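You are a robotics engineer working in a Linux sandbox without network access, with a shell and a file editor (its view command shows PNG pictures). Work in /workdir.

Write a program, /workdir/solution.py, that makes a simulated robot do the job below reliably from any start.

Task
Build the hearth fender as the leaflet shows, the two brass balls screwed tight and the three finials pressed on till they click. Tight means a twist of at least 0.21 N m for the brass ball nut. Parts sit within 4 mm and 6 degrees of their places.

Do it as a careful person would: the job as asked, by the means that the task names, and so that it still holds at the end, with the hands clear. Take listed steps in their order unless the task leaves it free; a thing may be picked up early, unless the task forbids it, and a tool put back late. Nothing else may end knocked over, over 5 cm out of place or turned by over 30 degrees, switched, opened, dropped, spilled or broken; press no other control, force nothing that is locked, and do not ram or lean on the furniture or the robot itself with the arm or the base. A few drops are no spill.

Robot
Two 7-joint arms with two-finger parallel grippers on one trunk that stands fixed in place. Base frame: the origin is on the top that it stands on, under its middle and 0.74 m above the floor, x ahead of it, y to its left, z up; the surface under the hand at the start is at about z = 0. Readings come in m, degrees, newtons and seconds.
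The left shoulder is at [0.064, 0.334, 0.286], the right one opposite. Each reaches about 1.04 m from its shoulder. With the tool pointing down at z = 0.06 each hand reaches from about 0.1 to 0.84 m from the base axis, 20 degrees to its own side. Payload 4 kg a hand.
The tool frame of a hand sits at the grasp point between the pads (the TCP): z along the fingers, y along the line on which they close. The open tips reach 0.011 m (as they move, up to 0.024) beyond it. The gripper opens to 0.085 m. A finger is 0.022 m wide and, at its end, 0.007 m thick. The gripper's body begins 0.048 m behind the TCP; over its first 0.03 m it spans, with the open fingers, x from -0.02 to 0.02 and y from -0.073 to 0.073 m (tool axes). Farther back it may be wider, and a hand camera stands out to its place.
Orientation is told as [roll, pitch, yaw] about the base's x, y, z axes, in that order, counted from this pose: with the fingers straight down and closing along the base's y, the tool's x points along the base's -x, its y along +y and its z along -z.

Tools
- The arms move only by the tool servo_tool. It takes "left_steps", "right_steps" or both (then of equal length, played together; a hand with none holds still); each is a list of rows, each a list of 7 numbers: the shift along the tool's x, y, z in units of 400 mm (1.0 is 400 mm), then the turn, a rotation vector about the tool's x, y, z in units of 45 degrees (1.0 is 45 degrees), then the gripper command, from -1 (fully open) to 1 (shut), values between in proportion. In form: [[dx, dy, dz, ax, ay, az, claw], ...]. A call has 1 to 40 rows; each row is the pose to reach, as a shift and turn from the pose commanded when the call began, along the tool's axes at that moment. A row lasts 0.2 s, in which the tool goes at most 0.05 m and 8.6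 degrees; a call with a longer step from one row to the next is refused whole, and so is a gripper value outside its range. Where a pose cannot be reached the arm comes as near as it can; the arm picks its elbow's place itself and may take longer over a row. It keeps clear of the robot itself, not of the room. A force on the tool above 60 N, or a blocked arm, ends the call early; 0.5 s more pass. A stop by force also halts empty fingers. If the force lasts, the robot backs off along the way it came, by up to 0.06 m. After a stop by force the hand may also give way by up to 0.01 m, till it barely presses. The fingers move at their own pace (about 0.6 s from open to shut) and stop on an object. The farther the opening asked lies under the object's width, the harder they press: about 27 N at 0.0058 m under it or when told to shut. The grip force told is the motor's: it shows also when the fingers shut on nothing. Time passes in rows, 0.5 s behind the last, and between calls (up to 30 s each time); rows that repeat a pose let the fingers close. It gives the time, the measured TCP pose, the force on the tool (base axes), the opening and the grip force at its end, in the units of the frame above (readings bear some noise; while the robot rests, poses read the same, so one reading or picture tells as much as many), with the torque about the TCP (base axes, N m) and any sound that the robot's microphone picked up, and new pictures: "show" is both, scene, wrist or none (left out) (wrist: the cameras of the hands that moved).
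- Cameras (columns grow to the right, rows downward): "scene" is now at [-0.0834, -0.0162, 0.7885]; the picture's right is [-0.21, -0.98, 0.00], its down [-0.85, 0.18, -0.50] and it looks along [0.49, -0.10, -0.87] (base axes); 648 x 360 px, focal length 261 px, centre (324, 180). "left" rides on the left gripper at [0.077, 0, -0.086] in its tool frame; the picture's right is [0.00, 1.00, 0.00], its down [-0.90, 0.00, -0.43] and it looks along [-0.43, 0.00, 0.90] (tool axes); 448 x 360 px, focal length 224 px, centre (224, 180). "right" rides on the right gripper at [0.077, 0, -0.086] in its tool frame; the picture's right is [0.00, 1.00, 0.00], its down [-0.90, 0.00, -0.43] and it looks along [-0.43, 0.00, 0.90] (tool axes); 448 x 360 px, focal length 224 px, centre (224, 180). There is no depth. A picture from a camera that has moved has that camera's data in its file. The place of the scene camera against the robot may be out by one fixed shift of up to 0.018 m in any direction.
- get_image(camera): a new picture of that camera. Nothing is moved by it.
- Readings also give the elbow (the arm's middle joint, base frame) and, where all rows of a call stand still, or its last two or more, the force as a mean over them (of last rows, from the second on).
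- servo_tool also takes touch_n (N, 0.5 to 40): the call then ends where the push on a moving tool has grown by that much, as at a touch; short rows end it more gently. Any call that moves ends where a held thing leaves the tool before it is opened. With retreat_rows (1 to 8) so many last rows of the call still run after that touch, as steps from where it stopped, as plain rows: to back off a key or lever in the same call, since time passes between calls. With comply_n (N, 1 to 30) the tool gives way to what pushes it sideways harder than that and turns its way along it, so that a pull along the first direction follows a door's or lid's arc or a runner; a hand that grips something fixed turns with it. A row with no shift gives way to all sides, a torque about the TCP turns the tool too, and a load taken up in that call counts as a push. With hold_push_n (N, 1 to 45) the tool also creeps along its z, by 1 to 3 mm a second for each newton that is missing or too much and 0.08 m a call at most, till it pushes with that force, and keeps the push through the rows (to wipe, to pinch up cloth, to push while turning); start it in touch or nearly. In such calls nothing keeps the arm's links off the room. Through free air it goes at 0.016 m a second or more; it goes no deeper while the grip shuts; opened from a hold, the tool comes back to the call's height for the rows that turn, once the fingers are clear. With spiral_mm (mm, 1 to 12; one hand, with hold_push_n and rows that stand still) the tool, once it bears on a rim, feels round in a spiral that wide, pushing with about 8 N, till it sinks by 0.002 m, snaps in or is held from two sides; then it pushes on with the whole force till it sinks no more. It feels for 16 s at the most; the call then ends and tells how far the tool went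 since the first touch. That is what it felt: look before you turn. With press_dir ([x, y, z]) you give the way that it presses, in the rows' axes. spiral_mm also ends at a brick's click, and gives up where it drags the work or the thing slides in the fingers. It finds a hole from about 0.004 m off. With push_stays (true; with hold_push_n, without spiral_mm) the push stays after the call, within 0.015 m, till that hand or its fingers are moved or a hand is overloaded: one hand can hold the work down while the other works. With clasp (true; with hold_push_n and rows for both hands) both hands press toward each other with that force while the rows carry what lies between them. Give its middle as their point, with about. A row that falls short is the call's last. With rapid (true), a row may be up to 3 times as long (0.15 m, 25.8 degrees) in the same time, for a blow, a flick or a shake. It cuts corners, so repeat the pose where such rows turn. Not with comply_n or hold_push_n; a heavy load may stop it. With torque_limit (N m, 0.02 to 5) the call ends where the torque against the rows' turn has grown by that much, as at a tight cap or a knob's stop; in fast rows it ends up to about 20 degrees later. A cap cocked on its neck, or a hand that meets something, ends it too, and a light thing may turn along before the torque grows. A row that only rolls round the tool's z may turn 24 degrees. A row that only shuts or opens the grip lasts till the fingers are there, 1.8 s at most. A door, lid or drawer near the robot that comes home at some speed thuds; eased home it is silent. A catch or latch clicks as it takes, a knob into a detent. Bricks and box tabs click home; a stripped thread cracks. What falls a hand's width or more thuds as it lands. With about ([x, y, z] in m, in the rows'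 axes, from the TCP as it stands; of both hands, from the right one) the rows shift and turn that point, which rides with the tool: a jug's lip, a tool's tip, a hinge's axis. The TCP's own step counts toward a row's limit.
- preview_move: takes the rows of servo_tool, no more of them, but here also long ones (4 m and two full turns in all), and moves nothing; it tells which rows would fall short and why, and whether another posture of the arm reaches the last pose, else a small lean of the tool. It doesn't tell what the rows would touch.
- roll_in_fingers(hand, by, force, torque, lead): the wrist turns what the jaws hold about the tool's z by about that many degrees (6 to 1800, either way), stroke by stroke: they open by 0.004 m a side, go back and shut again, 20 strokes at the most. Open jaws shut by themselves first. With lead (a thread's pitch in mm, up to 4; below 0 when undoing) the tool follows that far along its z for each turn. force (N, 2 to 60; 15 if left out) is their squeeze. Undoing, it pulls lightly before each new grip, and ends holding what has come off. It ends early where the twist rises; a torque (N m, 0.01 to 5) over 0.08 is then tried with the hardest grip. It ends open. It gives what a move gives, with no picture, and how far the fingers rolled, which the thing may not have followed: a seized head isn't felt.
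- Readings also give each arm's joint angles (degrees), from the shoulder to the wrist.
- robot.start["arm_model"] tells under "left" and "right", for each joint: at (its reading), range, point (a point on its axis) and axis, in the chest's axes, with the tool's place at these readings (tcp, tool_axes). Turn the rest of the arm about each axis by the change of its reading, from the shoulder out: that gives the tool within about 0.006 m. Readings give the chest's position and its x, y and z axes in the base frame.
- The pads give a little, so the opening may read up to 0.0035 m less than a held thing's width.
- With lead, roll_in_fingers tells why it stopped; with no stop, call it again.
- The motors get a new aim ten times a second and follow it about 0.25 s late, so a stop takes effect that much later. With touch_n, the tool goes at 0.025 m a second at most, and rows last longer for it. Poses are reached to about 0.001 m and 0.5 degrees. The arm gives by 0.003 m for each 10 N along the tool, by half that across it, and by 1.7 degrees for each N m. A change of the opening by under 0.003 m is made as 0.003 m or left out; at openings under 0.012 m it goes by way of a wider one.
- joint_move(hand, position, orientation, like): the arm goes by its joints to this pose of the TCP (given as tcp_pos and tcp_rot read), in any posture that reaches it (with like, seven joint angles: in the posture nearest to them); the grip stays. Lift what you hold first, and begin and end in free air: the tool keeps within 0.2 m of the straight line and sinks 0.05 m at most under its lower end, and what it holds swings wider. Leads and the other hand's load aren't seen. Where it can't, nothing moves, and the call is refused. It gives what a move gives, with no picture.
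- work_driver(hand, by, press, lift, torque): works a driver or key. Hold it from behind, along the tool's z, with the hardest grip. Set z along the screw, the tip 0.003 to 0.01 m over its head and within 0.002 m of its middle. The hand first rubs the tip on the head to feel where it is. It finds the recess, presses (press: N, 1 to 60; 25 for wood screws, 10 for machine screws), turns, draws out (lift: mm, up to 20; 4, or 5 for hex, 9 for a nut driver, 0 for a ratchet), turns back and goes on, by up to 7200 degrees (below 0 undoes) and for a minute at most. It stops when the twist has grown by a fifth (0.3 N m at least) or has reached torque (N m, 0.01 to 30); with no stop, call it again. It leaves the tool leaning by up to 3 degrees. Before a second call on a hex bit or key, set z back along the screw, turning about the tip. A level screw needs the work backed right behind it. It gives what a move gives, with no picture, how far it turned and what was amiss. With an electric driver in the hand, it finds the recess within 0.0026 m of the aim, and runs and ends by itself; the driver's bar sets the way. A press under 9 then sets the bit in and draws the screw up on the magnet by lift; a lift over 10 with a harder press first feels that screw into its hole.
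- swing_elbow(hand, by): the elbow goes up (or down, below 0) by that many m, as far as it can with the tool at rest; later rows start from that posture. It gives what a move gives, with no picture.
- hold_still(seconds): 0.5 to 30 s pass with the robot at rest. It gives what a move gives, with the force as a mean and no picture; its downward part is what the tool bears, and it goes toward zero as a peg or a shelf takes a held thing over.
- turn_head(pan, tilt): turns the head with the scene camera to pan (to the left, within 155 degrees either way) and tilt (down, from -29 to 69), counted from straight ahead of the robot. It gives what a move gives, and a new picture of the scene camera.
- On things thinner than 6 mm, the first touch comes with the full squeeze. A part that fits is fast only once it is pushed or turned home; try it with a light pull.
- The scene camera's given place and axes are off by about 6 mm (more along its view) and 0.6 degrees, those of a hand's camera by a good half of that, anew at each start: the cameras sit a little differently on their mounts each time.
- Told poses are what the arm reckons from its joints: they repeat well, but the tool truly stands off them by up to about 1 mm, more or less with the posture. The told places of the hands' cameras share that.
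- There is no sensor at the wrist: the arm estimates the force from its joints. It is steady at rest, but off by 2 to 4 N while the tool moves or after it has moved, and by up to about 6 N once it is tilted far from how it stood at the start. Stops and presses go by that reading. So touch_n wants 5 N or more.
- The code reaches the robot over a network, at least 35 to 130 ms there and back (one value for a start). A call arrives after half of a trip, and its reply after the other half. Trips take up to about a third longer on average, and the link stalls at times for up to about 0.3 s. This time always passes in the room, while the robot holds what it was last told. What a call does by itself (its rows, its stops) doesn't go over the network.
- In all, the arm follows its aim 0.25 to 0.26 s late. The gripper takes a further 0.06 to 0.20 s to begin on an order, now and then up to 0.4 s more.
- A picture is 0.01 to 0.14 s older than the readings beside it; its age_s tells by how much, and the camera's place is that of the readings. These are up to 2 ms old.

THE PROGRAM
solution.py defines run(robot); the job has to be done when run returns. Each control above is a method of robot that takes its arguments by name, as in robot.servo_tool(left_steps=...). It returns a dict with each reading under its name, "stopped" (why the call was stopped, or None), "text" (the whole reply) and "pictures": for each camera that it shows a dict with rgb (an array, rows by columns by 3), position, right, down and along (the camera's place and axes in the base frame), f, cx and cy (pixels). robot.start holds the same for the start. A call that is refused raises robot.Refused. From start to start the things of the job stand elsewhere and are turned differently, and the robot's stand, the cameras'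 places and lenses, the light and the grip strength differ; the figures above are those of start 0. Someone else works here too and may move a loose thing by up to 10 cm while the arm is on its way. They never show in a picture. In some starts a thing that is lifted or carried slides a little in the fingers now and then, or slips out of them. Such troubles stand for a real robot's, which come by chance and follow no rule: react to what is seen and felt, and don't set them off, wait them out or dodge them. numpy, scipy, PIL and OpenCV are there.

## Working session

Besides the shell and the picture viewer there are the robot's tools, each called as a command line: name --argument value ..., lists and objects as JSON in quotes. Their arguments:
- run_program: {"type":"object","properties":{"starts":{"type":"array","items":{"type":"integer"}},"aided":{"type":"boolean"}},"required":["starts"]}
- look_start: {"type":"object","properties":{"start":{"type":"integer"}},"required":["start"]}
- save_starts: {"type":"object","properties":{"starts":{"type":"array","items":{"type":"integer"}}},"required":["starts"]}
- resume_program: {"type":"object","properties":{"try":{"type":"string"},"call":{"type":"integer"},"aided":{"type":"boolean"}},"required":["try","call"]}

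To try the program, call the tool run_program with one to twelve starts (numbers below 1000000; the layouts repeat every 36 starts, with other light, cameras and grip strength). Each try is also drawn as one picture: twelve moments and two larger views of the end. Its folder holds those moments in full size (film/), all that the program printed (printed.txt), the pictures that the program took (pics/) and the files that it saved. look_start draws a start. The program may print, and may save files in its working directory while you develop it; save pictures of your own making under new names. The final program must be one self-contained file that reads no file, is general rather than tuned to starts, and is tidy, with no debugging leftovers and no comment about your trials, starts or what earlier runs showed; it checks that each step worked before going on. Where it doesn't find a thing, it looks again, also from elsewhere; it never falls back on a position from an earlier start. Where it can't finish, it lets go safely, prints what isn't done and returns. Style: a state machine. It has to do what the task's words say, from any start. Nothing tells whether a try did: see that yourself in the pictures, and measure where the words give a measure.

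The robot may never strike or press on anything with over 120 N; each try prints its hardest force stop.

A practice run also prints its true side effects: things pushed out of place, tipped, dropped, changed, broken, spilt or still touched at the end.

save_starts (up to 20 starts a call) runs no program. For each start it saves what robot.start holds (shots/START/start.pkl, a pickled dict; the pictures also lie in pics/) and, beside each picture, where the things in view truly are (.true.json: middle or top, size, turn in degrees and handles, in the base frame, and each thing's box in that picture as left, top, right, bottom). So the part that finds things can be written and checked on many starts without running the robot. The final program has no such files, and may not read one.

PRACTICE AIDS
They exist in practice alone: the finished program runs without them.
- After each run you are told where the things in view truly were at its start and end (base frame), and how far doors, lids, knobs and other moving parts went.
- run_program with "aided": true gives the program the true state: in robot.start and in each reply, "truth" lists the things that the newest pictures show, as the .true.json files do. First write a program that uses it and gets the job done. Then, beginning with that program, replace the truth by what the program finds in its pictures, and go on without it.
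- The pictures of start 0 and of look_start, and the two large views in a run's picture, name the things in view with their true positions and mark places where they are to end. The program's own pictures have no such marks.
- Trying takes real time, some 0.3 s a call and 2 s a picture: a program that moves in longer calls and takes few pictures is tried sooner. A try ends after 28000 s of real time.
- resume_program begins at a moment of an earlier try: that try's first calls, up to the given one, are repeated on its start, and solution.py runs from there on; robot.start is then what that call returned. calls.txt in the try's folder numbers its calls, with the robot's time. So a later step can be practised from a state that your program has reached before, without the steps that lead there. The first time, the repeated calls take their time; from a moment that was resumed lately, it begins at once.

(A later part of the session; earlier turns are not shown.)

run_program --starts '[217,218,219,220,223,226,227,228,230,232,234,238]'

```text
start 217: the program ran to its end; ended at 2888 s after 1273 calls; force stops 0; side effects: none; picture: runs/024_start217/film.png
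truly, at the start (base frame, m): fender base middle [0.36, 0.065, 0.023], turned -90.0 degrees; collared post middle [0.387, 0.414, 0.106], turned -85.0 degrees; twisted bar middle [0.382, 0.462, 0.106], turned -85.0 degrees; knuckled bar middle [0.205, 0.326, 0.013], turned 28.0 degrees; twisted bar middle [0.395, 0.318, 0.106], turned -85.0 degrees; collared post middle [0.391, 0.366, 0.106], turned -85.0 degrees; channel rail middle [0.256, 0.057, 0.006], turned -89.0 degrees; brass rail middle [0.472, 0.264, 0.004], turned 91.0 degrees; forged ring middle [0.103, -0.031, 0.023], turned -71.0 degrees; forged ring middle [0.164, 0.095, 0.023], turned 67.0 degrees; forged ring middle [0.336, -0.417, 0.023], turned 60.0 degrees; forged ring middle [0.202, -0.031, 0.023], turned -153.0 degrees; brass ball nut middle [0.435, -0.246, 0.018], turned 105.0 degrees; bud finial middle [0.182, -0.233, 0.012], turned 25.0 degrees; bud finial middle [0.472, 0.082, 0.012], turned -120.0 degrees; bud finial middle [0.52, -0.259, 0.012], turned 130.0 degrees
truly, at the end (base frame, m): fender base middle [0.36, 0.065, 0.023], turned -90.0 degrees; collared post middle [0.36, -0.055, 0.114], turned -93.0 degrees; twisted bar middle [0.36, 0.005, 0.114], turned -180.0 degrees; knuckled bar middle [0.36, 0.065, 0.114], turned 0.0 degrees; twisted bar middle [0.36, 0.125, 0.114], turned 180.0 degrees; collared post middle [0.36, 0.185, 0.114], turned -93.0 degrees; channel rail middle [0.36, 0.065, 0.14], turned -90.0 degrees; brass rail middle [0.36, 0.065, 0.194], turned 90.0 degrees; forged ring middle [0.36, 0.155, 0.165], turned -91.0 degrees; forged ring middle [0.358, 0.036, 0.165], turned 90.0 degrees; forged ring middle [0.36, -0.025, 0.166], turned 90.0 degrees; forged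 ring middle [0.36, 0.095, 0.166], turned -90.0 degrees; brass ball nut middle [0.36, -0.055, 0.215], turned 112.0 degrees; bud finial middle [0.361, 0.126, 0.219], turned -165.0 degrees; bud finial middle [0.361, 0.065, 0.219], turned -137.0 degrees; bud finial middle [0.29, -0.115, 0.011], turned -77.0 degrees
placed 15 setbacks 8 cpu 292 real 5826 calls 1273 mem 388

start 218: the program ran to its end; ended at 1980 s after 826 calls; force stops 0; side effects: none; picture: runs/024_start218/film.png
truly, at the start (base frame, m): fender base middle [0.381, -0.323, 0.023], turned -90.0 degrees; collared post middle [0.382, 0.07, 0.106], turned -99.0 degrees; twisted bar middle [0.389, 0.118, 0.106], turned -99.0 degrees; knuckled bar middle [0.156, -0.042, 0.013], turned 179.0 degrees; twisted bar middle [0.367, -0.025, 0.106], turned -99.0 degrees; collared post middle [0.375, 0.023, 0.106], turned -99.0 degrees; channel rail middle [0.235, -0.285, 0.006], turned -90.0 degrees; brass rail middle [0.511, -0.197, 0.004], turned -89.0 degrees; forged ring middle [0.281, -0.3, 0.023], turned -82.0 degrees; forged ring middle [0.52, -0.572, 0.023], turned -149.0 degrees; forged ring middle [0.467, -0.632, 0.023], turned -147.0 degrees; forged ring middle [0.358, -0.663, 0.023], turned -111.0 degrees; brass ball nut middle [0.508, -0.5, 0.018], turned 154.0 degrees; bud finial middle [0.169, -0.289, 0.012], turned 77.0 degrees; bud finial middle [0.563, -0.665, 0.012], turned -135.0 degrees; bud finial middle [0.461, -0.759, 0.012], turned 45.0 degrees
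truly, at the end (base frame, m): fender base middle [0.38, -0.319, 0.023], turned -89.0 degrees; collared post middle [0.379, -0.199, 0.114], turned -92.0 degrees; twisted bar middle [0.38, -0.259, 0.114], turned 180.0 degrees; knuckled bar middle [0.38, -0.318, 0.114], turned 90.0 degrees; twisted bar middle [0.38, -0.378, 0.114], turned -180.0 degrees; collared post middle [0.381, -0.439, 0.114], turned -92.0 degrees; channel rail middle [0.38, -0.319, 0.14], turned -90.0 degrees; brass rail middle [0.381, -0.318, 0.194], turned -90.0 degrees; forged ring middle [0.38, -0.229, 0.166], turned -90.0 degrees; forged ring middle [0.38, -0.408, 0.166], turned -90.0 degrees; forged ring middle [0.38, -0.289, 0.165], turned -90.0 degrees; forged ring middle [0.383, -0.349, 0.166], turned -90.0 degrees; brass ball nut middle [0.379, -0.199, 0.215], turned 99.0 degrees; bud finial middle [0.38, -0.259, 0.219], turned 109.0 degrees; bud finial middle [0.38, -0.378, 0.219], turned -68.0 degrees; bud finial middle [0.38, -0.318, 0.219], turned 89.0 degrees
placed 16 setbacks 0 cpu 161 real 4559 calls 826 mem 438

start 219: the program ran to its end; ended at 2009 s after 808 calls; force stops 0; side effects: none; picture: runs/024_start219/film.png
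truly, at the start (base frame, m): fender base middle [0.36, 0.065, 0.023], turned -90.0 degrees; collared post middle [0.35, 0.411, 0.106], turned -93.0 degrees; twisted bar middle [0.352, 0.459, 0.106], turned -93.0 degrees; knuckled bar middle [0.47, 0.275, 0.013], turned -55.0 degrees; twisted bar middle [0.346, 0.315, 0.106], turned -93.0 degrees; collared post middle [0.348, 0.363, 0.106], turned -93.0 degrees; channel rail middle [0.198, 0.126, 0.006], turned -74.0 degrees; brass rail middle [0.492, 0.064, 0.004], turned -99.0 degrees; forged ring middle [0.174, -0.066, 0.023], turned 108.0 degrees; forged ring middle [0.396, -0.277, 0.023], turned 3.0 degrees; forged ring middle [0.38, -0.135, 0.023], turned 85.0 degrees; forged ring middle [0.048, -0.087, 0.023], turned -55.0 degrees; brass ball nut middle [0.569, -0.236, 0.018], turned 116.0 degrees; bud finial middle [0.346, -0.351, 0.012], turned 137.0 degrees; bud finial middle [0.477, -0.122, 0.012], turned -123.0 degrees; bud finial middle [0.045, -0.206, 0.012], turned -3.0 degrees
truly, at the end (base frame, m): fender base middle [0.36, 0.065, 0.023], turned -90.0 degrees; collared post middle [0.36, 0.185, 0.114], turned -92.0 degrees; twisted bar middle [0.36, 0.005, 0.114], turned 180.0 degrees; knuckled bar middle [0.36, 0.066, 0.114], turned 90.0 degrees; twisted bar middle [0.36, 0.126, 0.114], turned -90.0 degrees; collared post middle [0.36, -0.055, 0.114], turned -93.0 degrees; channel rail middle [0.36, 0.065, 0.14], turned -90.0 degrees; brass rail middle [0.36, 0.066, 0.194], turned -90.0 degrees; forged ring middle [0.36, -0.024, 0.165], turned -90.0 degrees; forged ring middle [0.361, 0.036, 0.166], turned 90.0 degrees; forged ring middle [0.361, 0.095, 0.165], turned 90.0 degrees; forged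 ring middle [0.36, 0.155, 0.166], turned -90.0 degrees; brass ball nut middle [0.36, -0.055, 0.215], turned 72.0 degrees; bud finial middle [0.36, 0.066, 0.219], turned -134.0 degrees; bud finial middle [0.36, 0.126, 0.219], turned -164.0 degrees; bud finial middle [0.361, 0.006, 0.219], turned -98.0 degrees
placed 16 setbacks 5 cpu 234 real 4288 calls 808 mem 379

start 220: the program ran to its end; ended at 2099 s after 842 calls; force stops 0; side effects: none; picture: runs/024_start220/film.png
truly, at the start (base frame, m): fender base middle [0.361, -0.191, 0.023], turned -91.0 degrees; collared post middle [0.379, 0.147, 0.106], turned -90.0 degrees; twisted bar middle [0.379, 0.195, 0.106], turned -90.0 degrees; knuckled bar middle [0.132, 0.107, 0.013], turned 42.0 degrees; twisted bar middle [0.378, 0.051, 0.106], turned -90.0 degrees; collared post middle [0.378, 0.099, 0.106], turned -90.0 degrees; channel rail middle [0.164, -0.155, 0.006], turned 94.0 degrees; brass rail middle [0.506, -0.122, 0.004], turned -87.0 degrees; forged ring middle [0.199, -0.397, 0.023], turned 76.0 degrees; forged ring middle [0.226, -0.088, 0.023], turned 71.0 degrees; forged ring middle [0.545, -0.562, 0.023], turned -12.0 degrees; forged ring middle [0.573, -0.512, 0.023], turned -6.0 degrees; brass ball nut middle [0.479, -0.48, 0.018], turned 92.0 degrees; bud finial middle [0.375, -0.463, 0.012], turned -134.0 degrees; bud finial middle [0.333, -0.4, 0.012], turned 18.0 degrees; bud finial middle [0.253, -0.241, 0.012], turned 108.0 degrees
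truly, at the end (base frame, m): fender base middle [0.361, -0.191, 0.023], turned -91.0 degrees; collared post middle [0.364, -0.071, 0.114], turned 176.0 degrees; twisted bar middle [0.363, -0.131, 0.114], turned 179.0 degrees; knuckled bar middle [0.361, -0.191, 0.114], turned 89.0 degrees; twisted bar middle [0.36, -0.251, 0.114], turned -91.0 degrees; collared post middle [0.358, -0.311, 0.114], turned 176.0 degrees; channel rail middle [0.361, -0.191, 0.14], turned 89.0 degrees; brass rail middle [0.361, -0.191, 0.194], turned -92.0 degrees; forged ring middle [0.364, -0.101, 0.165], turned 89.0 degrees; forged ring middle [0.36, -0.281, 0.165], turned 89.0 degrees; forged ring middle [0.362, -0.221, 0.166], turned 89.0 degrees; forged ring middle [0.363, -0.161, 0.166], turned 89.0 degrees; brass ball nut middle [0.364, -0.071, 0.215], turned 157.0 degrees; bud finial middle [0.363, -0.13, 0.219], turned 97.0 degrees; bud finial middle [0.36, -0.251, 0.219], turned -75.0 degrees; bud finial middle [0.361, -0.191, 0.219], turned 164.0 degrees
placed 16 setbacks 2 cpu 212 real 4675 calls 842 mem 415

start 223: the program ran to its end; ended at 1723 s after 670 calls; force stops 0; side effects: none; picture: runs/024_start223/film.png
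truly, at the start (base frame, m): fender base middle [0.36, 0.065, 0.023], turned -90.0 degrees; collared post middle [0.355, 0.42, 0.106], turned -97.0 degrees; twisted bar middle [0.361, 0.467, 0.106], turned -97.0 degrees; knuckled bar middle [0.468, 0.334, 0.013], turned 4.0 degrees; twisted bar middle [0.344, 0.324, 0.106], turned -97.0 degrees; collared post middle [0.349, 0.372, 0.106], turned -97.0 degrees; channel rail middle [0.236, 0.221, 0.006], turned -95.0 degrees; brass rail middle [0.463, 0.079, 0.004], turned -91.0 degrees; forged ring middle [0.158, -0.171, 0.023], turned 0.0 degrees; forged ring middle [0.513, -0.036, 0.023], turned -105.0 degrees; forged ring middle [0.126, 0.05, 0.023], turned 67.0 degrees; forged ring middle [0.436, -0.242, 0.023], turned 45.0 degrees; brass ball nut middle [0.088, -0.231, 0.018], turned -77.0 degrees; bud finial middle [0.434, -0.137, 0.012], turned -126.0 degrees; bud finial middle [0.364, -0.27, 0.012], turned 9.0 degrees; bud finial middle [0.232, -0.09, 0.012], turned 132.0 degrees
truly, at the end (base frame, m): fender base middle [0.36, 0.065, 0.023], turned -90.0 degrees; collared post middle [0.36, -0.055, 0.114], turned -92.0 degrees; twisted bar middle [0.36, 0.005, 0.114], turned 179.0 degrees; knuckled bar middle [0.36, 0.065, 0.114], turned 90.0 degrees; twisted bar middle [0.36, 0.125, 0.114], turned -180.0 degrees; collared post middle [0.36, 0.185, 0.114], turned -93.0 degrees; channel rail middle [0.36, 0.065, 0.14], turned -90.0 degrees; brass rail middle [0.359, 0.065, 0.194], turned -90.0 degrees; forged ring middle [0.36, 0.095, 0.166], turned 90.0 degrees; forged ring middle [0.361, 0.155, 0.166], turned -90.0 degrees; forged ring middle [0.36, 0.035, 0.166], turned 90.0 degrees; forged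 ring middle [0.362, -0.025, 0.165], turned 90.0 degrees; brass ball nut middle [0.36, 0.185, 0.215], turned -13.0 degrees; bud finial middle [0.36, 0.004, 0.219], turned -163.0 degrees; bud finial middle [0.36, 0.124, 0.219], turned -178.0 degrees; bud finial middle [0.359, 0.065, 0.219], turned -76.0 degrees
placed 16 setbacks 0 cpu 142 real 4090 calls 670 mem 426

start 226: the program ran to its end; ended at 1656 s after 674 calls; force stops 0; side effects: none; picture: runs/024_start226/film.png
truly, at the start (base frame, m): fender base middle [0.354, 0.175, 0.023], turned -94.0 degrees; collared post middle [0.271, 0.525, 0.106], turned -96.0 degrees; knuckled bar middle [0.452, 0.373, 0.013], turned -37.0 degrees; twisted bar middle [0.262, 0.43, 0.106], turned -96.0 degrees; collared post middle [0.266, 0.478, 0.106], turned -96.0 degrees; channel rail middle [0.241, 0.161, 0.006], turned -91.0 degrees; brass rail middle [0.49, 0.224, 0.004], turned -96.0 degrees; forged ring middle [0.594, -0.193, 0.023], turned -47.0 degrees; forged ring middle [0.179, 0.01, 0.023], turned 149.0 degrees; forged ring middle [0.143, -0.279, 0.023], turned 6.0 degrees; forged ring middle [0.315, -0.301, 0.023], turned -16.0 degrees; brass ball nut middle [0.445, -0.163, 0.018], turned -12.0 degrees; bud finial middle [0.366, -0.058, 0.012], turned 95.0 degrees; bud finial middle [0.078, 0.108, 0.012], turned -52.0 degrees; bud finial middle [0.111, -0.094, 0.012], turned -19.0 degrees; brass ball nut middle [0.331, -0.166, 0.018], turned -77.0 degrees
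truly, at the end (base frame, m): fender base middle [0.354, 0.175, 0.023], turned -94.0 degrees; collared post middle [0.363, 0.294, 0.114], turned -97.0 degrees; twisted bar middle [0.358, 0.235, 0.114], turned 176.0 degrees; knuckled bar middle [0.354, 0.175, 0.114], turned 86.0 degrees; twisted bar middle [0.349, 0.115, 0.114], turned 176.0 degrees; collared post middle [0.346, 0.056, 0.114], turned -96.0 degrees; channel rail middle [0.354, 0.175, 0.14], turned -94.0 degrees; brass rail middle [0.354, 0.175, 0.194], turned -94.0 degrees; forged ring middle [0.352, 0.145, 0.166], turned -94.0 degrees; forged ring middle [0.356, 0.205, 0.166], turned -94.0 degrees; forged ring middle [0.349, 0.085, 0.165], turned -95.0 degrees; forged ring middle [0.36, 0.264, 0.166], turned 86.0 degrees; brass ball nut middle [0.346, 0.056, 0.215], turned -73.0 degrees; bud finial middle [0.353, 0.176, 0.219], turned -125.0 degrees; bud finial middle [0.358, 0.234, 0.219], turned -167.0 degrees; bud finial middle [0.349, 0.115, 0.219], turned 175.0 degrees
placed 16 setbacks 0 cpu 122 real 3658 calls 674 mem 383

start 227: the program ran to its end; ended at 1710 s after 687 calls; force stops 0; side effects: none; picture: runs/024_start227/film.png
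truly, at the start (base frame, m): fender base middle [0.341, -0.227, 0.023], turned -93.0 degrees; collared post middle [0.335, 0.115, 0.106], turned -113.0 degrees; twisted bar middle [0.353, 0.159, 0.106], turned -113.0 degrees; knuckled bar middle [0.44, 0.044, 0.013], turned 177.0 degrees; twisted bar middle [0.297, 0.026, 0.106], turned -113.0 degrees; collared post middle [0.316, 0.071, 0.106], turned -113.0 degrees; channel rail middle [0.203, -0.288, 0.006], turned -86.0 degrees; brass rail middle [0.515, -0.155, 0.004], turned -90.0 degrees; forged ring middle [0.558, -0.521, 0.023], turned -7.0 degrees; forged ring middle [0.342, -0.588, 0.023], turned -70.0 degrees; brass ball nut middle [0.436, -0.429, 0.018], turned 71.0 degrees; bud finial middle [0.427, -0.604, 0.012], turned -11.0 degrees; bud finial middle [0.174, -0.687, 0.012], turned -77.0 degrees; bud finial middle [0.339, -0.733, 0.012], turned -150.0 degrees; ring block middle [0.27, -0.535, 0.008], turned -90.0 degrees; bar block middle [0.316, 0.071, 0.02], turned -113.0 degrees
truly, at the end (base frame, m): fender base middle [0.341, -0.227, 0.023], turned -93.0 degrees; collared post middle [0.335, -0.347, 0.114], turned 84.0 degrees; twisted bar middle [0.344, -0.167, 0.114], turned 177.0 degrees; knuckled bar middle [0.341, -0.227, 0.114], turned 87.0 degrees; twisted bar middle [0.339, -0.287, 0.114], turned -92.0 degrees; collared post middle [0.347, -0.107, 0.114], turned 175.0 degrees; channel rail middle [0.341, -0.227, 0.14], turned -92.0 degrees; brass rail middle [0.342, -0.226, 0.194], turned -93.0 degrees; forged ring middle [0.346, -0.137, 0.166], turned 85.0 degrees; forged ring middle [0.343, -0.197, 0.166], turned 87.0 degrees; forged ring middle [0.338, -0.317, 0.166],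 turned -95.0 degrees; forged ring middle [0.339, -0.257, 0.166], turned -92.0 degrees; brass ball nut middle [0.346, -0.107, 0.215], turned -164.0 degrees; bud finial middle [0.344, -0.167, 0.219], turned 162.0 degrees; bud finial middle [0.339, -0.287, 0.219], turned 146.0 degrees; bud finial middle [0.341, -0.227, 0.219], turned -79.0 degrees
placed 16 setbacks 0 cpu 135 real 4087 calls 687 mem 456

start 228: the program ran to its end; ended at 1970 s after 784 calls; force stops 0; side effects: none; picture: runs/024_start228/film.png
truly, at the start (base frame, m): fender base middle [0.367, -0.021, 0.023], turned 83.0 degrees; collared post middle [0.346, 0.318, 0.106], turned -91.0 degrees; twisted bar middle [0.347, 0.366, 0.106], turned -91.0 degrees; knuckled bar middle [0.46, 0.299, 0.013], turned -165.0 degrees; twisted bar middle [0.345, 0.222, 0.106], turned -91.0 degrees; collared post middle [0.346, 0.27, 0.106], turned -91.0 degrees; channel rail middle [0.246, -0.035, 0.006], turned -89.0 degrees; brass rail middle [0.506, -0.023, 0.004], turned -91.0 degrees; forged ring middle [0.336, -0.433, 0.023], turned 101.0 degrees; forged ring middle [0.486, -0.29, 0.023], turned 67.0 degrees; forged ring middle [0.549, -0.369, 0.023], turned -47.0 degrees; brass ball nut middle [0.07, -0.23, 0.018], turned -84.0 degrees; bud finial middle [0.128, -0.158, 0.012], turned 110.0 degrees; bud finial middle [0.416, -0.285, 0.012], turned -137.0 degrees; bud finial middle [0.187, -0.129, 0.012], turned -61.0 degrees; brass ball nut middle [0.396, -0.392, 0.018], turned 30.0 degrees
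truly, at the end (base frame, m): fender base middle [0.367, -0.021, 0.023], turned 83.0 degrees; collared post middle [0.353, -0.14, 0.114], turned -99.0 degrees; twisted bar middle [0.36, -0.081, 0.114], turned 173.0 degrees; knuckled bar middle [0.367, -0.021, 0.114], turned 83.0 degrees; twisted bar middle [0.375, 0.039, 0.114], turned -97.0 degrees; collared post middle [0.381, 0.098, 0.114], turned -99.0 degrees; channel rail middle [0.368, -0.021, 0.14], turned -97.0 degrees; brass rail middle [0.367, -0.021, 0.194], turned -97.0 degrees; forged ring middle [0.379, 0.068, 0.166], turned 83.0 degrees; forged ring middle [0.369, 0.009, 0.166], turned 83.0 degrees; forged ring middle [0.358, -0.111, 0.165], turned 81.0 degrees; forged ring middle [0.366, -0.051, 0.166], turned -97.0 degrees; brass ball nut middle [0.353, -0.14, 0.215], turned 1.0 degrees; bud finial middle [0.36, -0.081, 0.219], turned -173.0 degrees; bud finial middle [0.367, -0.021, 0.219], turned -66.0 degrees; bud finial middle [0.375, 0.039, 0.219], turned 174.0 degrees
placed 16 setbacks 1 cpu 153 real 4334 calls 784 mem 400

start 230: the program ran to its end; ended at 1727 s after 668 calls; force stops 0; side effects: none; picture: runs/024_start230/film.png
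truly, at the start (base frame, m): fender base middle [0.5, -0.01, 0.023], turned -178.0 degrees; collared post middle [0.876, -0.05, 0.106], turned 170.0 degrees; twisted bar middle [0.923, -0.059, 0.106], turned 170.0 degrees; knuckled bar middle [0.754, 0.21, 0.013], turned -149.0 degrees; twisted bar middle [0.781, -0.033, 0.106], turned 170.0 degrees; collared post middle [0.829, -0.041, 0.106], turned 170.0 degrees; channel rail middle [0.497, 0.249, 0.006], turned 61.0 degrees; brass rail middle [0.329, -0.123, 0.004], turned 178.0 degrees; forged ring middle [0.181, -0.036, 0.023], turned 119.0 degrees; forged ring middle [0.275, 0.168, 0.023], turned 176.0 degrees; forged ring middle [0.214, -0.228, 0.023], turned -164.0 degrees; forged ring middle [0.05, 0.078, 0.023], turned -49.0 degrees; brass ball nut middle [0.621, -0.138, 0.018], turned -55.0 degrees; bud finial middle [0.246, 0.01, 0.012], turned -31.0 degrees; bud finial middle [0.22, 0.249, 0.012], turned 136.0 degrees; bud finial middle [0.106, -0.076, 0.012], turned 12.0 degrees
truly, at the end (base frame, m): fender base middle [0.5, -0.01, 0.023], turned -178.0 degrees; collared post middle [0.62, -0.005, 0.114], turned -180.0 degrees; twisted bar middle [0.559, -0.008, 0.114], turned 92.0 degrees; knuckled bar middle [0.5, -0.01, 0.114], turned 2.0 degrees; collared post middle [0.379, -0.014, 0.114], turned 90.0 degrees; channel rail middle [0.5, -0.01, 0.14], turned 2.0 degrees; brass rail middle [0.5, -0.01, 0.194], turned -178.0 degrees; forged ring middle [0.469, -0.011, 0.166], turned -178.0 degrees; forged ring middle [0.529, -0.01, 0.165], turned -178.0 degrees; forged ring middle [0.589, -0.007, 0.166], turned 2.0 degrees; brass ball nut middle [0.379, -0.015, 0.215], turned -76.0 degrees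; bud finial middle [0.439, -0.012, 0.219], turned -179.0 degrees; bud finial middle [0.5, -0.01, 0.219], turned 108.0 degrees; bud finial middle [0.559, -0.008, 0.219], turned 91.0 degrees; brass ball nut middle [0.62, -0.005, 0.215], turned 166.0 degrees
placed 16 setbacks 0 cpu 131 real 3958 calls 668 mem 350

start 232: the program ran to its end; ended at 2270 s after 761 calls; force stops 0; side effects: none; picture: runs/024_start232/film.png
truly, at the start (base frame, m): fender base middle [0.347, 0.056, 0.023], turned -86.0 degrees; collared post middle [0.337, 0.411, 0.106], turned -85.0 degrees; twisted bar middle [0.333, 0.459, 0.106], turned -85.0 degrees; knuckled bar middle [0.443, 0.396, 0.013], turned -2.0 degrees; twisted bar middle [0.345, 0.315, 0.106], turned -85.0 degrees; collared post middle [0.341, 0.363, 0.106], turned -85.0 degrees; channel rail middle [0.235, 0.065, 0.006], turned -90.0 degrees; brass rail middle [0.462, 0.093, 0.004], turned 93.0 degrees; forged ring middle [0.343, -0.224, 0.023], turned -53.0 degrees; forged ring middle [0.141, 0.003, 0.023], turned -55.0 degrees; forged ring middle [0.463, -0.092, 0.023], turned -102.0 degrees; forged ring middle [0.529, -0.307, 0.023], turned -50.0 degrees; brass ball nut middle [0.388, -0.152, 0.018], turned 5.0 degrees; bud finial middle [0.568, -0.165, 0.012], turned -119.0 degrees; bud finial middle [0.402, -0.212, 0.012], turned -136.0 degrees; bud finial middle [0.446, -0.392, 0.012], turned 176.0 degrees
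truly, at the end (base frame, m): fender base middle [0.347, 0.056, 0.023], turned -86.0 degrees; collared post middle [0.356, -0.063, 0.114], turned -88.0 degrees; twisted bar middle [0.351, -0.004, 0.114], turned -176.0 degrees; knuckled bar middle [0.347, 0.056, 0.114], turned 94.0 degrees; twisted bar middle [0.343, 0.116, 0.114], turned -177.0 degrees; collared post middle [0.338, 0.176, 0.114], turned -87.0 degrees; channel rail middle [0.346, 0.056, 0.14], turned -86.0 degrees; brass rail middle [0.346, 0.056, 0.194], turned 94.0 degrees; forged ring middle [0.34, 0.145, 0.165], turned 94.0 degrees; forged ring middle [0.349, 0.026, 0.166], turned -86.0 degrees; forged ring middle [0.354, -0.034, 0.165], turned -86.0 degrees; forged ring middle [0.346, 0.086, 0.166], turned 94.0 degrees; brass ball nut middle [0.355, -0.063, 0.215], turned -46.0 degrees; bud finial middle [0.343, 0.116, 0.219], turned -145.0 degrees; bud finial middle [0.347, 0.056, 0.219], turned -39.0 degrees; bud finial middle [0.351, -0.004, 0.219], turned 171.0 degrees
placed 16 setbacks 1 cpu 139 real 5135 calls 761 mem 373

start 234: the program ran to its end; ended at 1924 s after 766 calls; force stops 0; side effects: none; picture: runs/024_start234/film.png
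truly, at the start (base frame, m): fender base middle [0.351, -0.285, 0.023], turned -94.0 degrees; collared post middle [0.335, 0.064, 0.106], turned -76.0 degrees; twisted bar middle [0.323, 0.111, 0.106], turned -76.0 degrees; knuckled bar middle [0.521, -0.039, 0.013], turned -61.0 degrees; twisted bar middle [0.358, -0.029, 0.106], turned -76.0 degrees; collared post middle [0.347, 0.017, 0.106], turned -76.0 degrees; channel rail middle [0.176, -0.134, 0.006], turned 73.0 degrees; brass rail middle [0.488, -0.257, 0.004], turned -99.0 degrees; forged ring middle [0.494, -0.432, 0.023], turned -140.0 degrees; forged ring middle [0.473, -0.56, 0.023], turned -143.0 degrees; forged ring middle [0.349, -0.642, 0.023], turned -26.0 degrees; brass ball nut middle [0.567, -0.631, 0.018], turned -44.0 degrees; bud finial middle [0.572, -0.571, 0.012], turned -99.0 degrees; bud finial middle [0.192, -0.369, 0.012], turned 163.0 degrees; bud finial middle [0.403, -0.505, 0.012], turned 161.0 degrees; brass ball nut middle [0.501, -0.639, 0.018], turned 34.0 degrees
truly, at the end (base frame, m): fender base middle [0.351, -0.285, 0.023], turned -94.0 degrees; collared post middle [0.344, -0.405, 0.114], turned -96.0 degrees; twisted bar middle [0.347, -0.345, 0.114], turned 176.0 degrees; knuckled bar middle [0.351, -0.285, 0.114], turned 86.0 degrees; twisted bar middle [0.355, -0.226, 0.114], turned 177.0 degrees; collared post middle [0.358, -0.166, 0.114], turned -95.0 degrees; channel rail middle [0.351, -0.286, 0.14], turned 87.0 degrees; brass rail middle [0.351, -0.286, 0.194], turned -94.0 degrees; forged ring middle [0.355, -0.195, 0.166], turned 86.0 degrees; forged ring middle [0.353, -0.256, 0.165], turned -94.0 degrees; forged ring middle [0.35, -0.315, 0.166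], turned -93.0 degrees; forged ring middle [0.346, -0.375, 0.166], turned 87.0 degrees; brass ball nut middle [0.343, -0.405, 0.215], turned -94.0 degrees; bud finial middle [0.355, -0.227, 0.219], turned 70.0 degrees; bud finial middle [0.351, -0.285, 0.219], turned 117.0 degrees; bud finial middle [0.347, -0.345, 0.219], turned 107.0 degrees
placed 16 setbacks 1 cpu 142 real 4319 calls 766 mem 406

start 238: the program ran to its end; ended at 2137 s after 908 calls; force stops 0; side effects: none; picture: runs/024_start238/film.png
truly, at the start (base frame, m): fender base middle [0.36, -0.285, 0.023], turned -90.0 degrees; collared post middle [0.347, 0.06, 0.106], turned -87.0 degrees; twisted bar middle [0.345, 0.108, 0.106], turned -87.0 degrees; knuckled bar middle [0.438, 0.02, 0.013], turned 3.0 degrees; twisted bar middle [0.352, -0.036, 0.106], turned -87.0 degrees; collared post middle [0.35, 0.012, 0.106], turned -87.0 degrees; channel rail middle [0.244, -0.244, 0.006], turned -92.0 degrees; brass rail middle [0.474, -0.264, 0.004], turned -93.0 degrees; forged ring middle [0.576, -0.656, 0.023], turned -59.0 degrees; forged ring middle [0.559, -0.573, 0.023], turned -65.0 degrees; forged ring middle [0.439, -0.707, 0.023], turned 106.0 degrees; brass ball nut middle [0.42, -0.579, 0.018], turned -110.0 degrees; bud finial middle [0.15, -0.363, 0.012], turned -89.0 degrees; bud finial middle [0.178, -0.213, 0.012], turned 70.0 degrees; bud finial middle [0.346, -0.506, 0.012], turned 13.0 degrees; brass ball nut middle [0.417, -0.507, 0.018], turned -39.0 degrees
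truly, at the end (base frame, m): fender base middle [0.36, -0.285, 0.023], turned -90.0 degrees; collared post middle [0.36, -0.405, 0.114], turned -93.0 degrees; twisted bar middle [0.36, -0.345, 0.114], turned -90.0 degrees; knuckled bar middle [0.36, -0.285, 0.114], turned 90.0 degrees; twisted bar middle [0.36, -0.225, 0.114], turned -90.0 degrees; collared post middle [0.36, -0.165, 0.114], turned -92.0 degrees; channel rail middle [0.36, -0.285, 0.14], turned -90.0 degrees; brass rail middle [0.36, -0.284, 0.194], turned -90.0 degrees; forged ring middle [0.36, -0.195, 0.166], turned -90.0 degrees; forged ring middle [0.359, -0.375, 0.166], turned 88.0 degrees; forged ring middle [0.359, -0.315, 0.166], turned -90.0 degrees; forged ring middle [0.36, -0.254, 0.165], turned 90.0 degrees; brass ball nut middle [0.36, -0.165, 0.215], turned -164.0 degrees; bud finial middle [0.144, -0.359, 0.011], turned -16.0 degrees; bud finial middle [0.36, -0.225, 0.219], turned 163.0 degrees; bud finial middle [0.36, -0.285, 0.219], turned 119.0 degrees
placed 15 setbacks 2 cpu 182 real 4467 calls 908 mem 409
```

```bash
cd /workdir && rm -rf runs/*/pics; for r in 217 238; do echo "=== $r"; awk '/Step 7/{c++} c>=2' runs/024_start$r/log.txt | grep -E "PRINT|SETBACK|move |== survey|height|== put_aside|== withdraw|DEV|Trace" | cut -c1-190; done; grep -h SETBACK runs/024_*/log.txt | sort | uniq -c
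```

```text
=== 217
PRINT Step 7: a brass ball nut is in place
  move bud finial [0.52, -0.26, 0.012] z[0.63, -0.78, 0.02] 0.89 right to slot 13 cost 3.8 grip [-0.015, 0.0, 0.027] lean 34 open 0.048
!! SETBACK the right arm was stopped on its way: stopped (right hand): the held thing left the tool; the commanded pose is now the measured one
PRINT Setback: the right arm was stopped on its way: stopped (right hand): the held thing left the tool; the commanded pose is now the measured one
  move bud finial [0.475, 0.082, 0.011] z[0.48, 0.85, -0.24] 0.97 left to slot 13 cost 4.7 grip [-0.016, 0.0, 0.026] lean 49 open 0.048
!! SETBACK the left arm was stopped on its way: stopped (left hand): the held thing left the tool; the commanded pose is now the measured one
PRINT Setback: the left arm was stopped on its way: stopped (left hand): the held thing left the tool; the commanded pose is now the measured one
  move bud finial [0.45, 0.069, 0.011] z[0.48, 0.85, -0.24] 0.99 left to slot 13 cost 4.5 grip [-0.016, 0.0, 0.026] lean 49 open 0.048
  height 0.4
  height 7.3
== withdraw cpu 211 real 4687
  height -3.7
  height 7.0
== withdraw cpu 212 real 4771
!! SETBACK the bud finial does not go in
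PRINT Setback: the bud finial does not go in
== put_aside cpu 212 real 4776
  move bud finial [0.527, 0.421, 0.011] z[0.03, 0.97, -0.24] 0.82 left to slot 13 cost 4.8 grip [-0.017, 0.0, 0.024] lean 39 open 0.048
!! SETBACK the bud finial is not where it was
PRINT Setback: the bud finial is not where it was
  move bud finial [0.527, 0.422, 0.011] z[0.05, 0.97, -0.24] 0.88 left to slot 13 cost 4.7 grip [-0.017, 0.0, 0.024] lean 39 open 0.048
  height 0.9
  height -4.6
PRINT Step 8: a bud finial is in place
  move bud finial [0.183, -0.234, 0.012] z[-0.91, -0.41, 0.02] 0.97 left to [0.165, -0.018, 0.016] cost 2.2 grip [-0.016, 0.0, 0.011] lean 26 open 0.048
  move bud finial [0.178, -0.001, 0.011] z[0.38, 0.89, -0.24] 0.97 right to slot 14 cost 5.0 grip [-0.017, 0.0, 0.024] lean 39 open 0.048
  height 1.7
  height -2.8
PRINT Step 8: a bud finial is in place
== survey cpu 244 real 5336
== survey cpu 257 real 5464
== survey cpu 270 real 5592
== survey cpu 281 real 5707
== survey cpu 292 real 5819
PRINT Not done: bud finial (step 8)
=== 238
PRINT Step 7: a brass ball nut is in place
  move bud finial [0.346, -0.505, 0.012] z[-0.98, -0.22, 0.02] 0.98 right to slot 13 cost 5.4 grip [-0.016, 0.0, 0.025] lean 24 open 0.048
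  height 1.5
  height 0.0
PRINT Step 8: a bud finial is in place
  move bud finial [0.177, -0.214, 0.012] z[-0.35, -0.94, 0.02] 0.99 left to slot 14 cost 7.1 grip [-0.016, 0.0, 0.018] lean 1 open 0.048
  height 0.5
  height -1.2
PRINT Step 8: a bud finial is in place
  move bud finial [0.149, -0.362, 0.012] z[-0.0, 1.0, 0.02] 0.99 right to [0.435, -0.607, 0.016] cost 4.3 grip [-0.014, 0.0, 0.007] lean 46 open 0.038
!! SETBACK the bud finial has slipped out
PRINT Setback: the bud finial has slipped out
== survey cpu 132 real 3866
== survey cpu 144 real 4042
== survey cpu 156 real 4162
== survey cpu 169 real 4323
== survey cpu 182 real 4458
PRINT Not done: bud finial (step 8)
      1 !! SETBACK the brass ball nut does not go in
      1 !! SETBACK the brass ball nut has slipped out
      1 !! SETBACK the brass rail has slipped out
      1 !! SETBACK the brass rail is not where it was
      2 !! SETBACK the bud finial does not go in
      1 !! SETBACK the bud finial has slipped out
      2 !! SETBACK the bud finial is not where it was
      1 !! SETBACK the fingers did not shut on the forged ring
      1 !! SETBACK the fingers met something at the channel rail
      2 !! SETBACK the forged ring has slipped out
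      2 !! SETBACK the left arm was stopped on its way: stopped (left hand): the held thing left the tool; the commanded pose is now the measured one
      5 !! SETBACK the right arm was stopped on its way: stopped (right hand): the held thing left the tool; the commanded pose is now the measured one
```

```bash
cd /workdir && awk '/Step 7/{c++} c>=2' runs/024_start217/log.txt | grep -E "PRINT|SETBACK|move |== survey|    bud finial|== look" | cut -c1-150 | awk '!(/== look/)' ; echo; awk '/move bud finial \[0.149/{c++} c>=1' runs/024_start238/log.txt | grep -v -E "^    (coll|twis|knuc|forg|brass|chan|leaf|bar b|ring b|fender)" | head -60 | cut -c1-200
```

```text
PRINT Step 7: a brass ball nut is in place
  move bud finial [0.52, -0.26, 0.012] z[0.63, -0.78, 0.02] 0.89 right to slot 13 cost 3.8 grip [-0.015, 0.0, 0.027] lean 34 open 0.048
!! SETBACK the right arm was stopped on its way: stopped (right hand): the held thing left the tool; the commanded pose is now the measured one
PRINT Setback: the right arm was stopped on its way: stopped (right hand): the held thing left the tool; the commanded pose is now the measured one
    bud finial [0.183, -0.231, 0.012] z[-0.9, -0.43, 0.02] 0.99
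    bud finial [0.475, 0.082, 0.011] z[0.45, 0.86, -0.24] 0.92
    bud finial [0.291, -0.114, 0.011] z[0.4, -0.88, -0.24] 0.94
  move bud finial [0.475, 0.082, 0.011] z[0.48, 0.85, -0.24] 0.97 left to slot 13 cost 4.7 grip [-0.016, 0.0, 0.026] lean 49 open 0.048
!! SETBACK the left arm was stopped on its way: stopped (left hand): the held thing left the tool; the commanded pose is now the measured one
PRINT Setback: the left arm was stopped on its way: stopped (left hand): the held thing left the tool; the commanded pose is now the measured one
    bud finial [0.182, -0.233, 0.012] z[-0.91, -0.42, 0.02] 0.97
    bud finial [0.289, -0.115, 0.011] z[0.36, -0.9, -0.24] 0.89
    bud finial [0.449, 0.069, 0.011] z[0.48, 0.84, -0.24] 0.99
  move bud finial [0.45, 0.069, 0.011] z[0.48, 0.85, -0.24] 0.99 left to slot 13 cost 4.5 grip [-0.016, 0.0, 0.026] lean 49 open 0.048
!! SETBACK the bud finial does not go in
PRINT Setback: the bud finial does not go in
    bud finial [0.183, -0.234, 0.012] z[-0.91, -0.42, 0.02] 0.99
    bud finial [0.29, -0.116, 0.011] z[0.32, -0.92, -0.24] 0.86
    bud finial [0.527, 0.422, 0.011] z[0.01, 0.97, -0.24] 0.86
  move bud finial [0.527, 0.421, 0.011] z[0.03, 0.97, -0.24] 0.82 left to slot 13 cost 4.8 grip [-0.017, 0.0, 0.024] lean 39 open 0.048
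!! SETBACK the bud finial is not where it was
PRINT Setback: the bud finial is not where it was
    bud finial [0.183, -0.234, 0.012] z[-0.91, -0.42, 0.02] 0.92
    bud finial [0.29, -0.115, 0.011] z[0.38, -0.89, -0.24] 0.87
    bud finial [0.527, 0.422, 0.011] z[-0.01, 0.97, -0.24] 0.93
  move bud finial [0.527, 0.422, 0.011] z[0.05, 0.97, -0.24] 0.88 left to slot 13 cost 4.7 grip [-0.017, 0.0, 0.024] lean 39 open 0.048
PRINT Step 8: a bud finial is in place
  move bud finial [0.183, -0.234, 0.012] z[-0.91, -0.41, 0.02] 0.97 left to [0.165, -0.018, 0.016] cost 2.2 grip [-0.016, 0.0, 0.011] lean 26 open 0.0
  move bud finial [0.178, -0.001, 0.011] z[0.38, 0.89, -0.24] 0.97 right to slot 14 cost 5.0 grip [-0.017, 0.0, 0.024] lean 39 open 0.048
PRINT Step 8: a bud finial is in place
== survey cpu 244 real 5336
    bud finial [0.288, -0.113, 0.011] z[0.4, -0.89, -0.24] 0.95
== survey cpu 257 real 5464
    bud finial [0.289, -0.115, 0.011] z[0.4, -0.88, -0.24] 0.98
== survey cpu 270 real 5592
    bud finial [0.292, -0.116, 0.011] z[0.4, -0.88, -0.24] 0.97
== survey cpu 281 real 5707
    bud finial [0.29, -0.116, 0.011] z[0.38, -0.89, -0.24] 0.98
== survey cpu 292 real 5819
    bud finial [0.29, -0.115, 0.011] z[0.36, -0.9, -0.24] 0.87
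PRINT Not done: bud finial (step 8)

  move bud finial [0.149, -0.362, 0.012] z[-0.0, 1.0, 0.02] 0.99 right to [0.435, -0.607, 0.016] cost 4.3 grip [-0.014, 0.0, 0.007] lean 46 open 0.038
== approach cpu 129 real 3708
  #666 servo r t1684 [0.4314, -0.2489, 0.8533] [33.1, 76.7, -146.7] F [-3.5, -0.1, -0.4] g 0.0385  
  #667 joint l t1686 [0.2785, -0.2003, 0.3719] [-87.0, -89.7, 71.3] F [0.8, 1.1, -1.3] g 0.0405  
  #668 joint l t1690 [0.5154, 0.1204, 0.4877] [-47.2, -7.0, 104.3] F [-0.3, 0.5, -0.2] g 0.0405  
  #669 joint l t1693 [0.4317, 0.25, 0.853] [-33.5, 76.5, 146.7] F [0.3, 1.1, -1.3] g 0.0405  
  #670 joint r t1697 [0.1495, -0.4263, 0.0745] [-0.1, -46.1, 90.4] F [0.5, -1.9, 1.0] g 0.0385  
  #671 servo r t1698 [0.1498, -0.4267, 0.0746] [-0.1, -46.0, 90.5] F [0.5, -1.9, 1.0] g 0.0385  
  #673 pic right
  pre bud finial [0.149, -0.362, 0.012] z[-0.03, 1.0, 0.02] 0.99 support 0.7 like [0.98, 0.1] moved [0.0, -0.5, -0.0] [-1.2, 0.0, 0.0]  
== grip cpu 129 real 3760
  #674 servo r t1699 [0.151, -0.4081, 0.0575] [-0.1, -46.1, 91.0] F [-0.4, -0.9, 0.6] g 0.0385  
  #675 servo r t1702 [0.1488, -0.3765, 0.0256] [0.3, -45.8, 91.2] F [-0.9, -0.8, 0.6] g 0.0385 {'touch_n': 10} 
  #676 servo r t1703 [0.15, -0.3763, 0.0265] [-0.1, -46.1, 91.5] F [-1.4, -0.1, -0.3] g 0.0385  
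  #677 servo r t1704 [0.15, -0.3762, 0.0265] [-0.1, -46.2, 91.5] F [-1.4, -0.1, -0.1] g 0.024  
== lift cpu 129 real 3770
  #678 servo r t1706 [0.1504, -0.3761, 0.0528] [-0.1, -46.1, 91.5] F [-1.8, -0.9, -0.4] g 0.0 {'touch_n': 18} stopped in row 6 (right hand): the held thing left the tool; the commanded pose is now the
!! SETBACK the bud finial has slipped out
PRINT Setback: the bud finial has slipped out
== recover cpu 129 real 3774
  #679 servo r t1707 [0.1505, -0.3763, 0.0528] [-0.1, -46.1, 91.5] F [-1.9, -0.8, -0.5] g 0.0099  
  #680 servo r t1710 [0.151, -0.419, 0.0948] [-0.1, -46.0, 91.5] F [-1.0, 0.6, -2.1] g 0.0099 {'touch_n': 15} 
== look_again cpu 129 real 3781
  #681 servo r t1712 [0.151, -0.4188, 0.0946] [-0.1, -46.1, 91.5] F [-1.0, 0.6, -2.1] g 0.0851  
  #682 joint r t1714 [0.183, -0.432, 0.2487] [0.1, -18.4, 119.9] F [-0.6, -0.2, -1.3] g 0.0851  
  #683 pic right
  #684 joint r t1718 [0.2064, -0.3437, 0.2487] [0.2, -18.4, -150.2] F [-0.6, -1.2, 1.0] g 0.0851  
  #685 pic right
  #686 joint r t1721 [0.1666, -0.4243, 0.2343] [-2.7, -24.7, 136.0] F [0.7, 2.2, 0.5] g 0.0851  
  #687 joint r t1724 [0.0894, -0.4812, 0.2239] [0.1, -33.3, 59.9] F [0.3, -0.1, -0.8] g 0.0851  
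  #688 pic right
    bud finial [0.142, -0.359, 0.011] z[0.15, 0.96, -0.24] 0.97
    clutter 137677 cams ['[-2.7, -2.3, 3.7] [0.2, 0.5, 0.0]', '[0.6, 3.0, -1.1] [0.0, 0.4, 0.1]']
== choose cpu 131 real 3825
== study cpu 131 real 3825
  #689 joint r t1734 [0.1868, -0.4367, 0.0854] [0.1, 31.7, -59.8] F [-0.4, -0.1, -0.9] g 0.0851  
  #690 pic right
  #691 joint r t1736 [0.1873, -0.4364, 0.1553] [0.1, 31.6, -59.9] F [-0.6, 0.6, -1.0] g 0.0851  
  #692 joint r t1738 [0.1421, -0.4484, 0.0852] [0.2, 31.5, -90.1] F [-1.4, -0.9, 0.4] g 0.0851  
  #693 pic right
  #694 joint r t1740 [0.2241, -0.3907, 0.1553] [0.3, 31.5, -89.9] F [-1.8, -1.0, -1.4] g 0.0851  
  #695 joint r t1741 [0.1869, -0.4365, 0.0849] [0.1, 31.5, -59.9] F [0.7, 0.4, -0.2] g 0.0851  
  #696 pic right
== look_again cpu 132 real 3866
== choose cpu 132 real 3866
== survey cpu 132 real 3866
  #697 joint r t1744 [0.3565, -0.5178, 0.2376] [-10.4, 14.3, -80.0] F [-1.1, -0.5, -0.7] g 0.0851  
  #698 joint r t1748 [0.4977, -0.2155, 0.3406] [0.0, 11.3, -89.6] F [-1.6, -0.7, -0.6] g 0.0851  
  #699 pic right
  #700 joint r t1750 [0.319, -0.2087, 0.3403] [0.0, 11.4, -60.1] F [1.0, 0.6, -0.4] g 0.0851  
  #701 pic right
  #702 joint r t1752 [0.1318, -0.1869, 0.3402] [-0.1, 11.2, -29.9] F [-0.9, 0.1, 0.2] g 0.0851  
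  #703 pic right
  #704 joint r t1755 [0.3189, -0.2086, 0.3404] [-0.1, 11.4, -59.9] F [-0.5, 1.1, -0.1] g 0.0851  
  #705 joint r t1757 [0.0812, -0.4661, 0.3401] [0.3, 11.6, -89.9] F [0.7, -0.8, -0.1] g 0.0851  
  #706 pic right
  #707 joint r t1760 [0.3189, -0.4584, 0.3402] [0.0, 11.6, -60.1] F [-1.7, -0.7, -0.8] g 0.0851  
  #708 pic right
  #709 joint r t1763 [0.4982, -0.4661, 0.3397] [-0.2, 11.3, -89.9] F [-3.6, -0.8, 0.2] g 0.0851  
  #710 pic right
```

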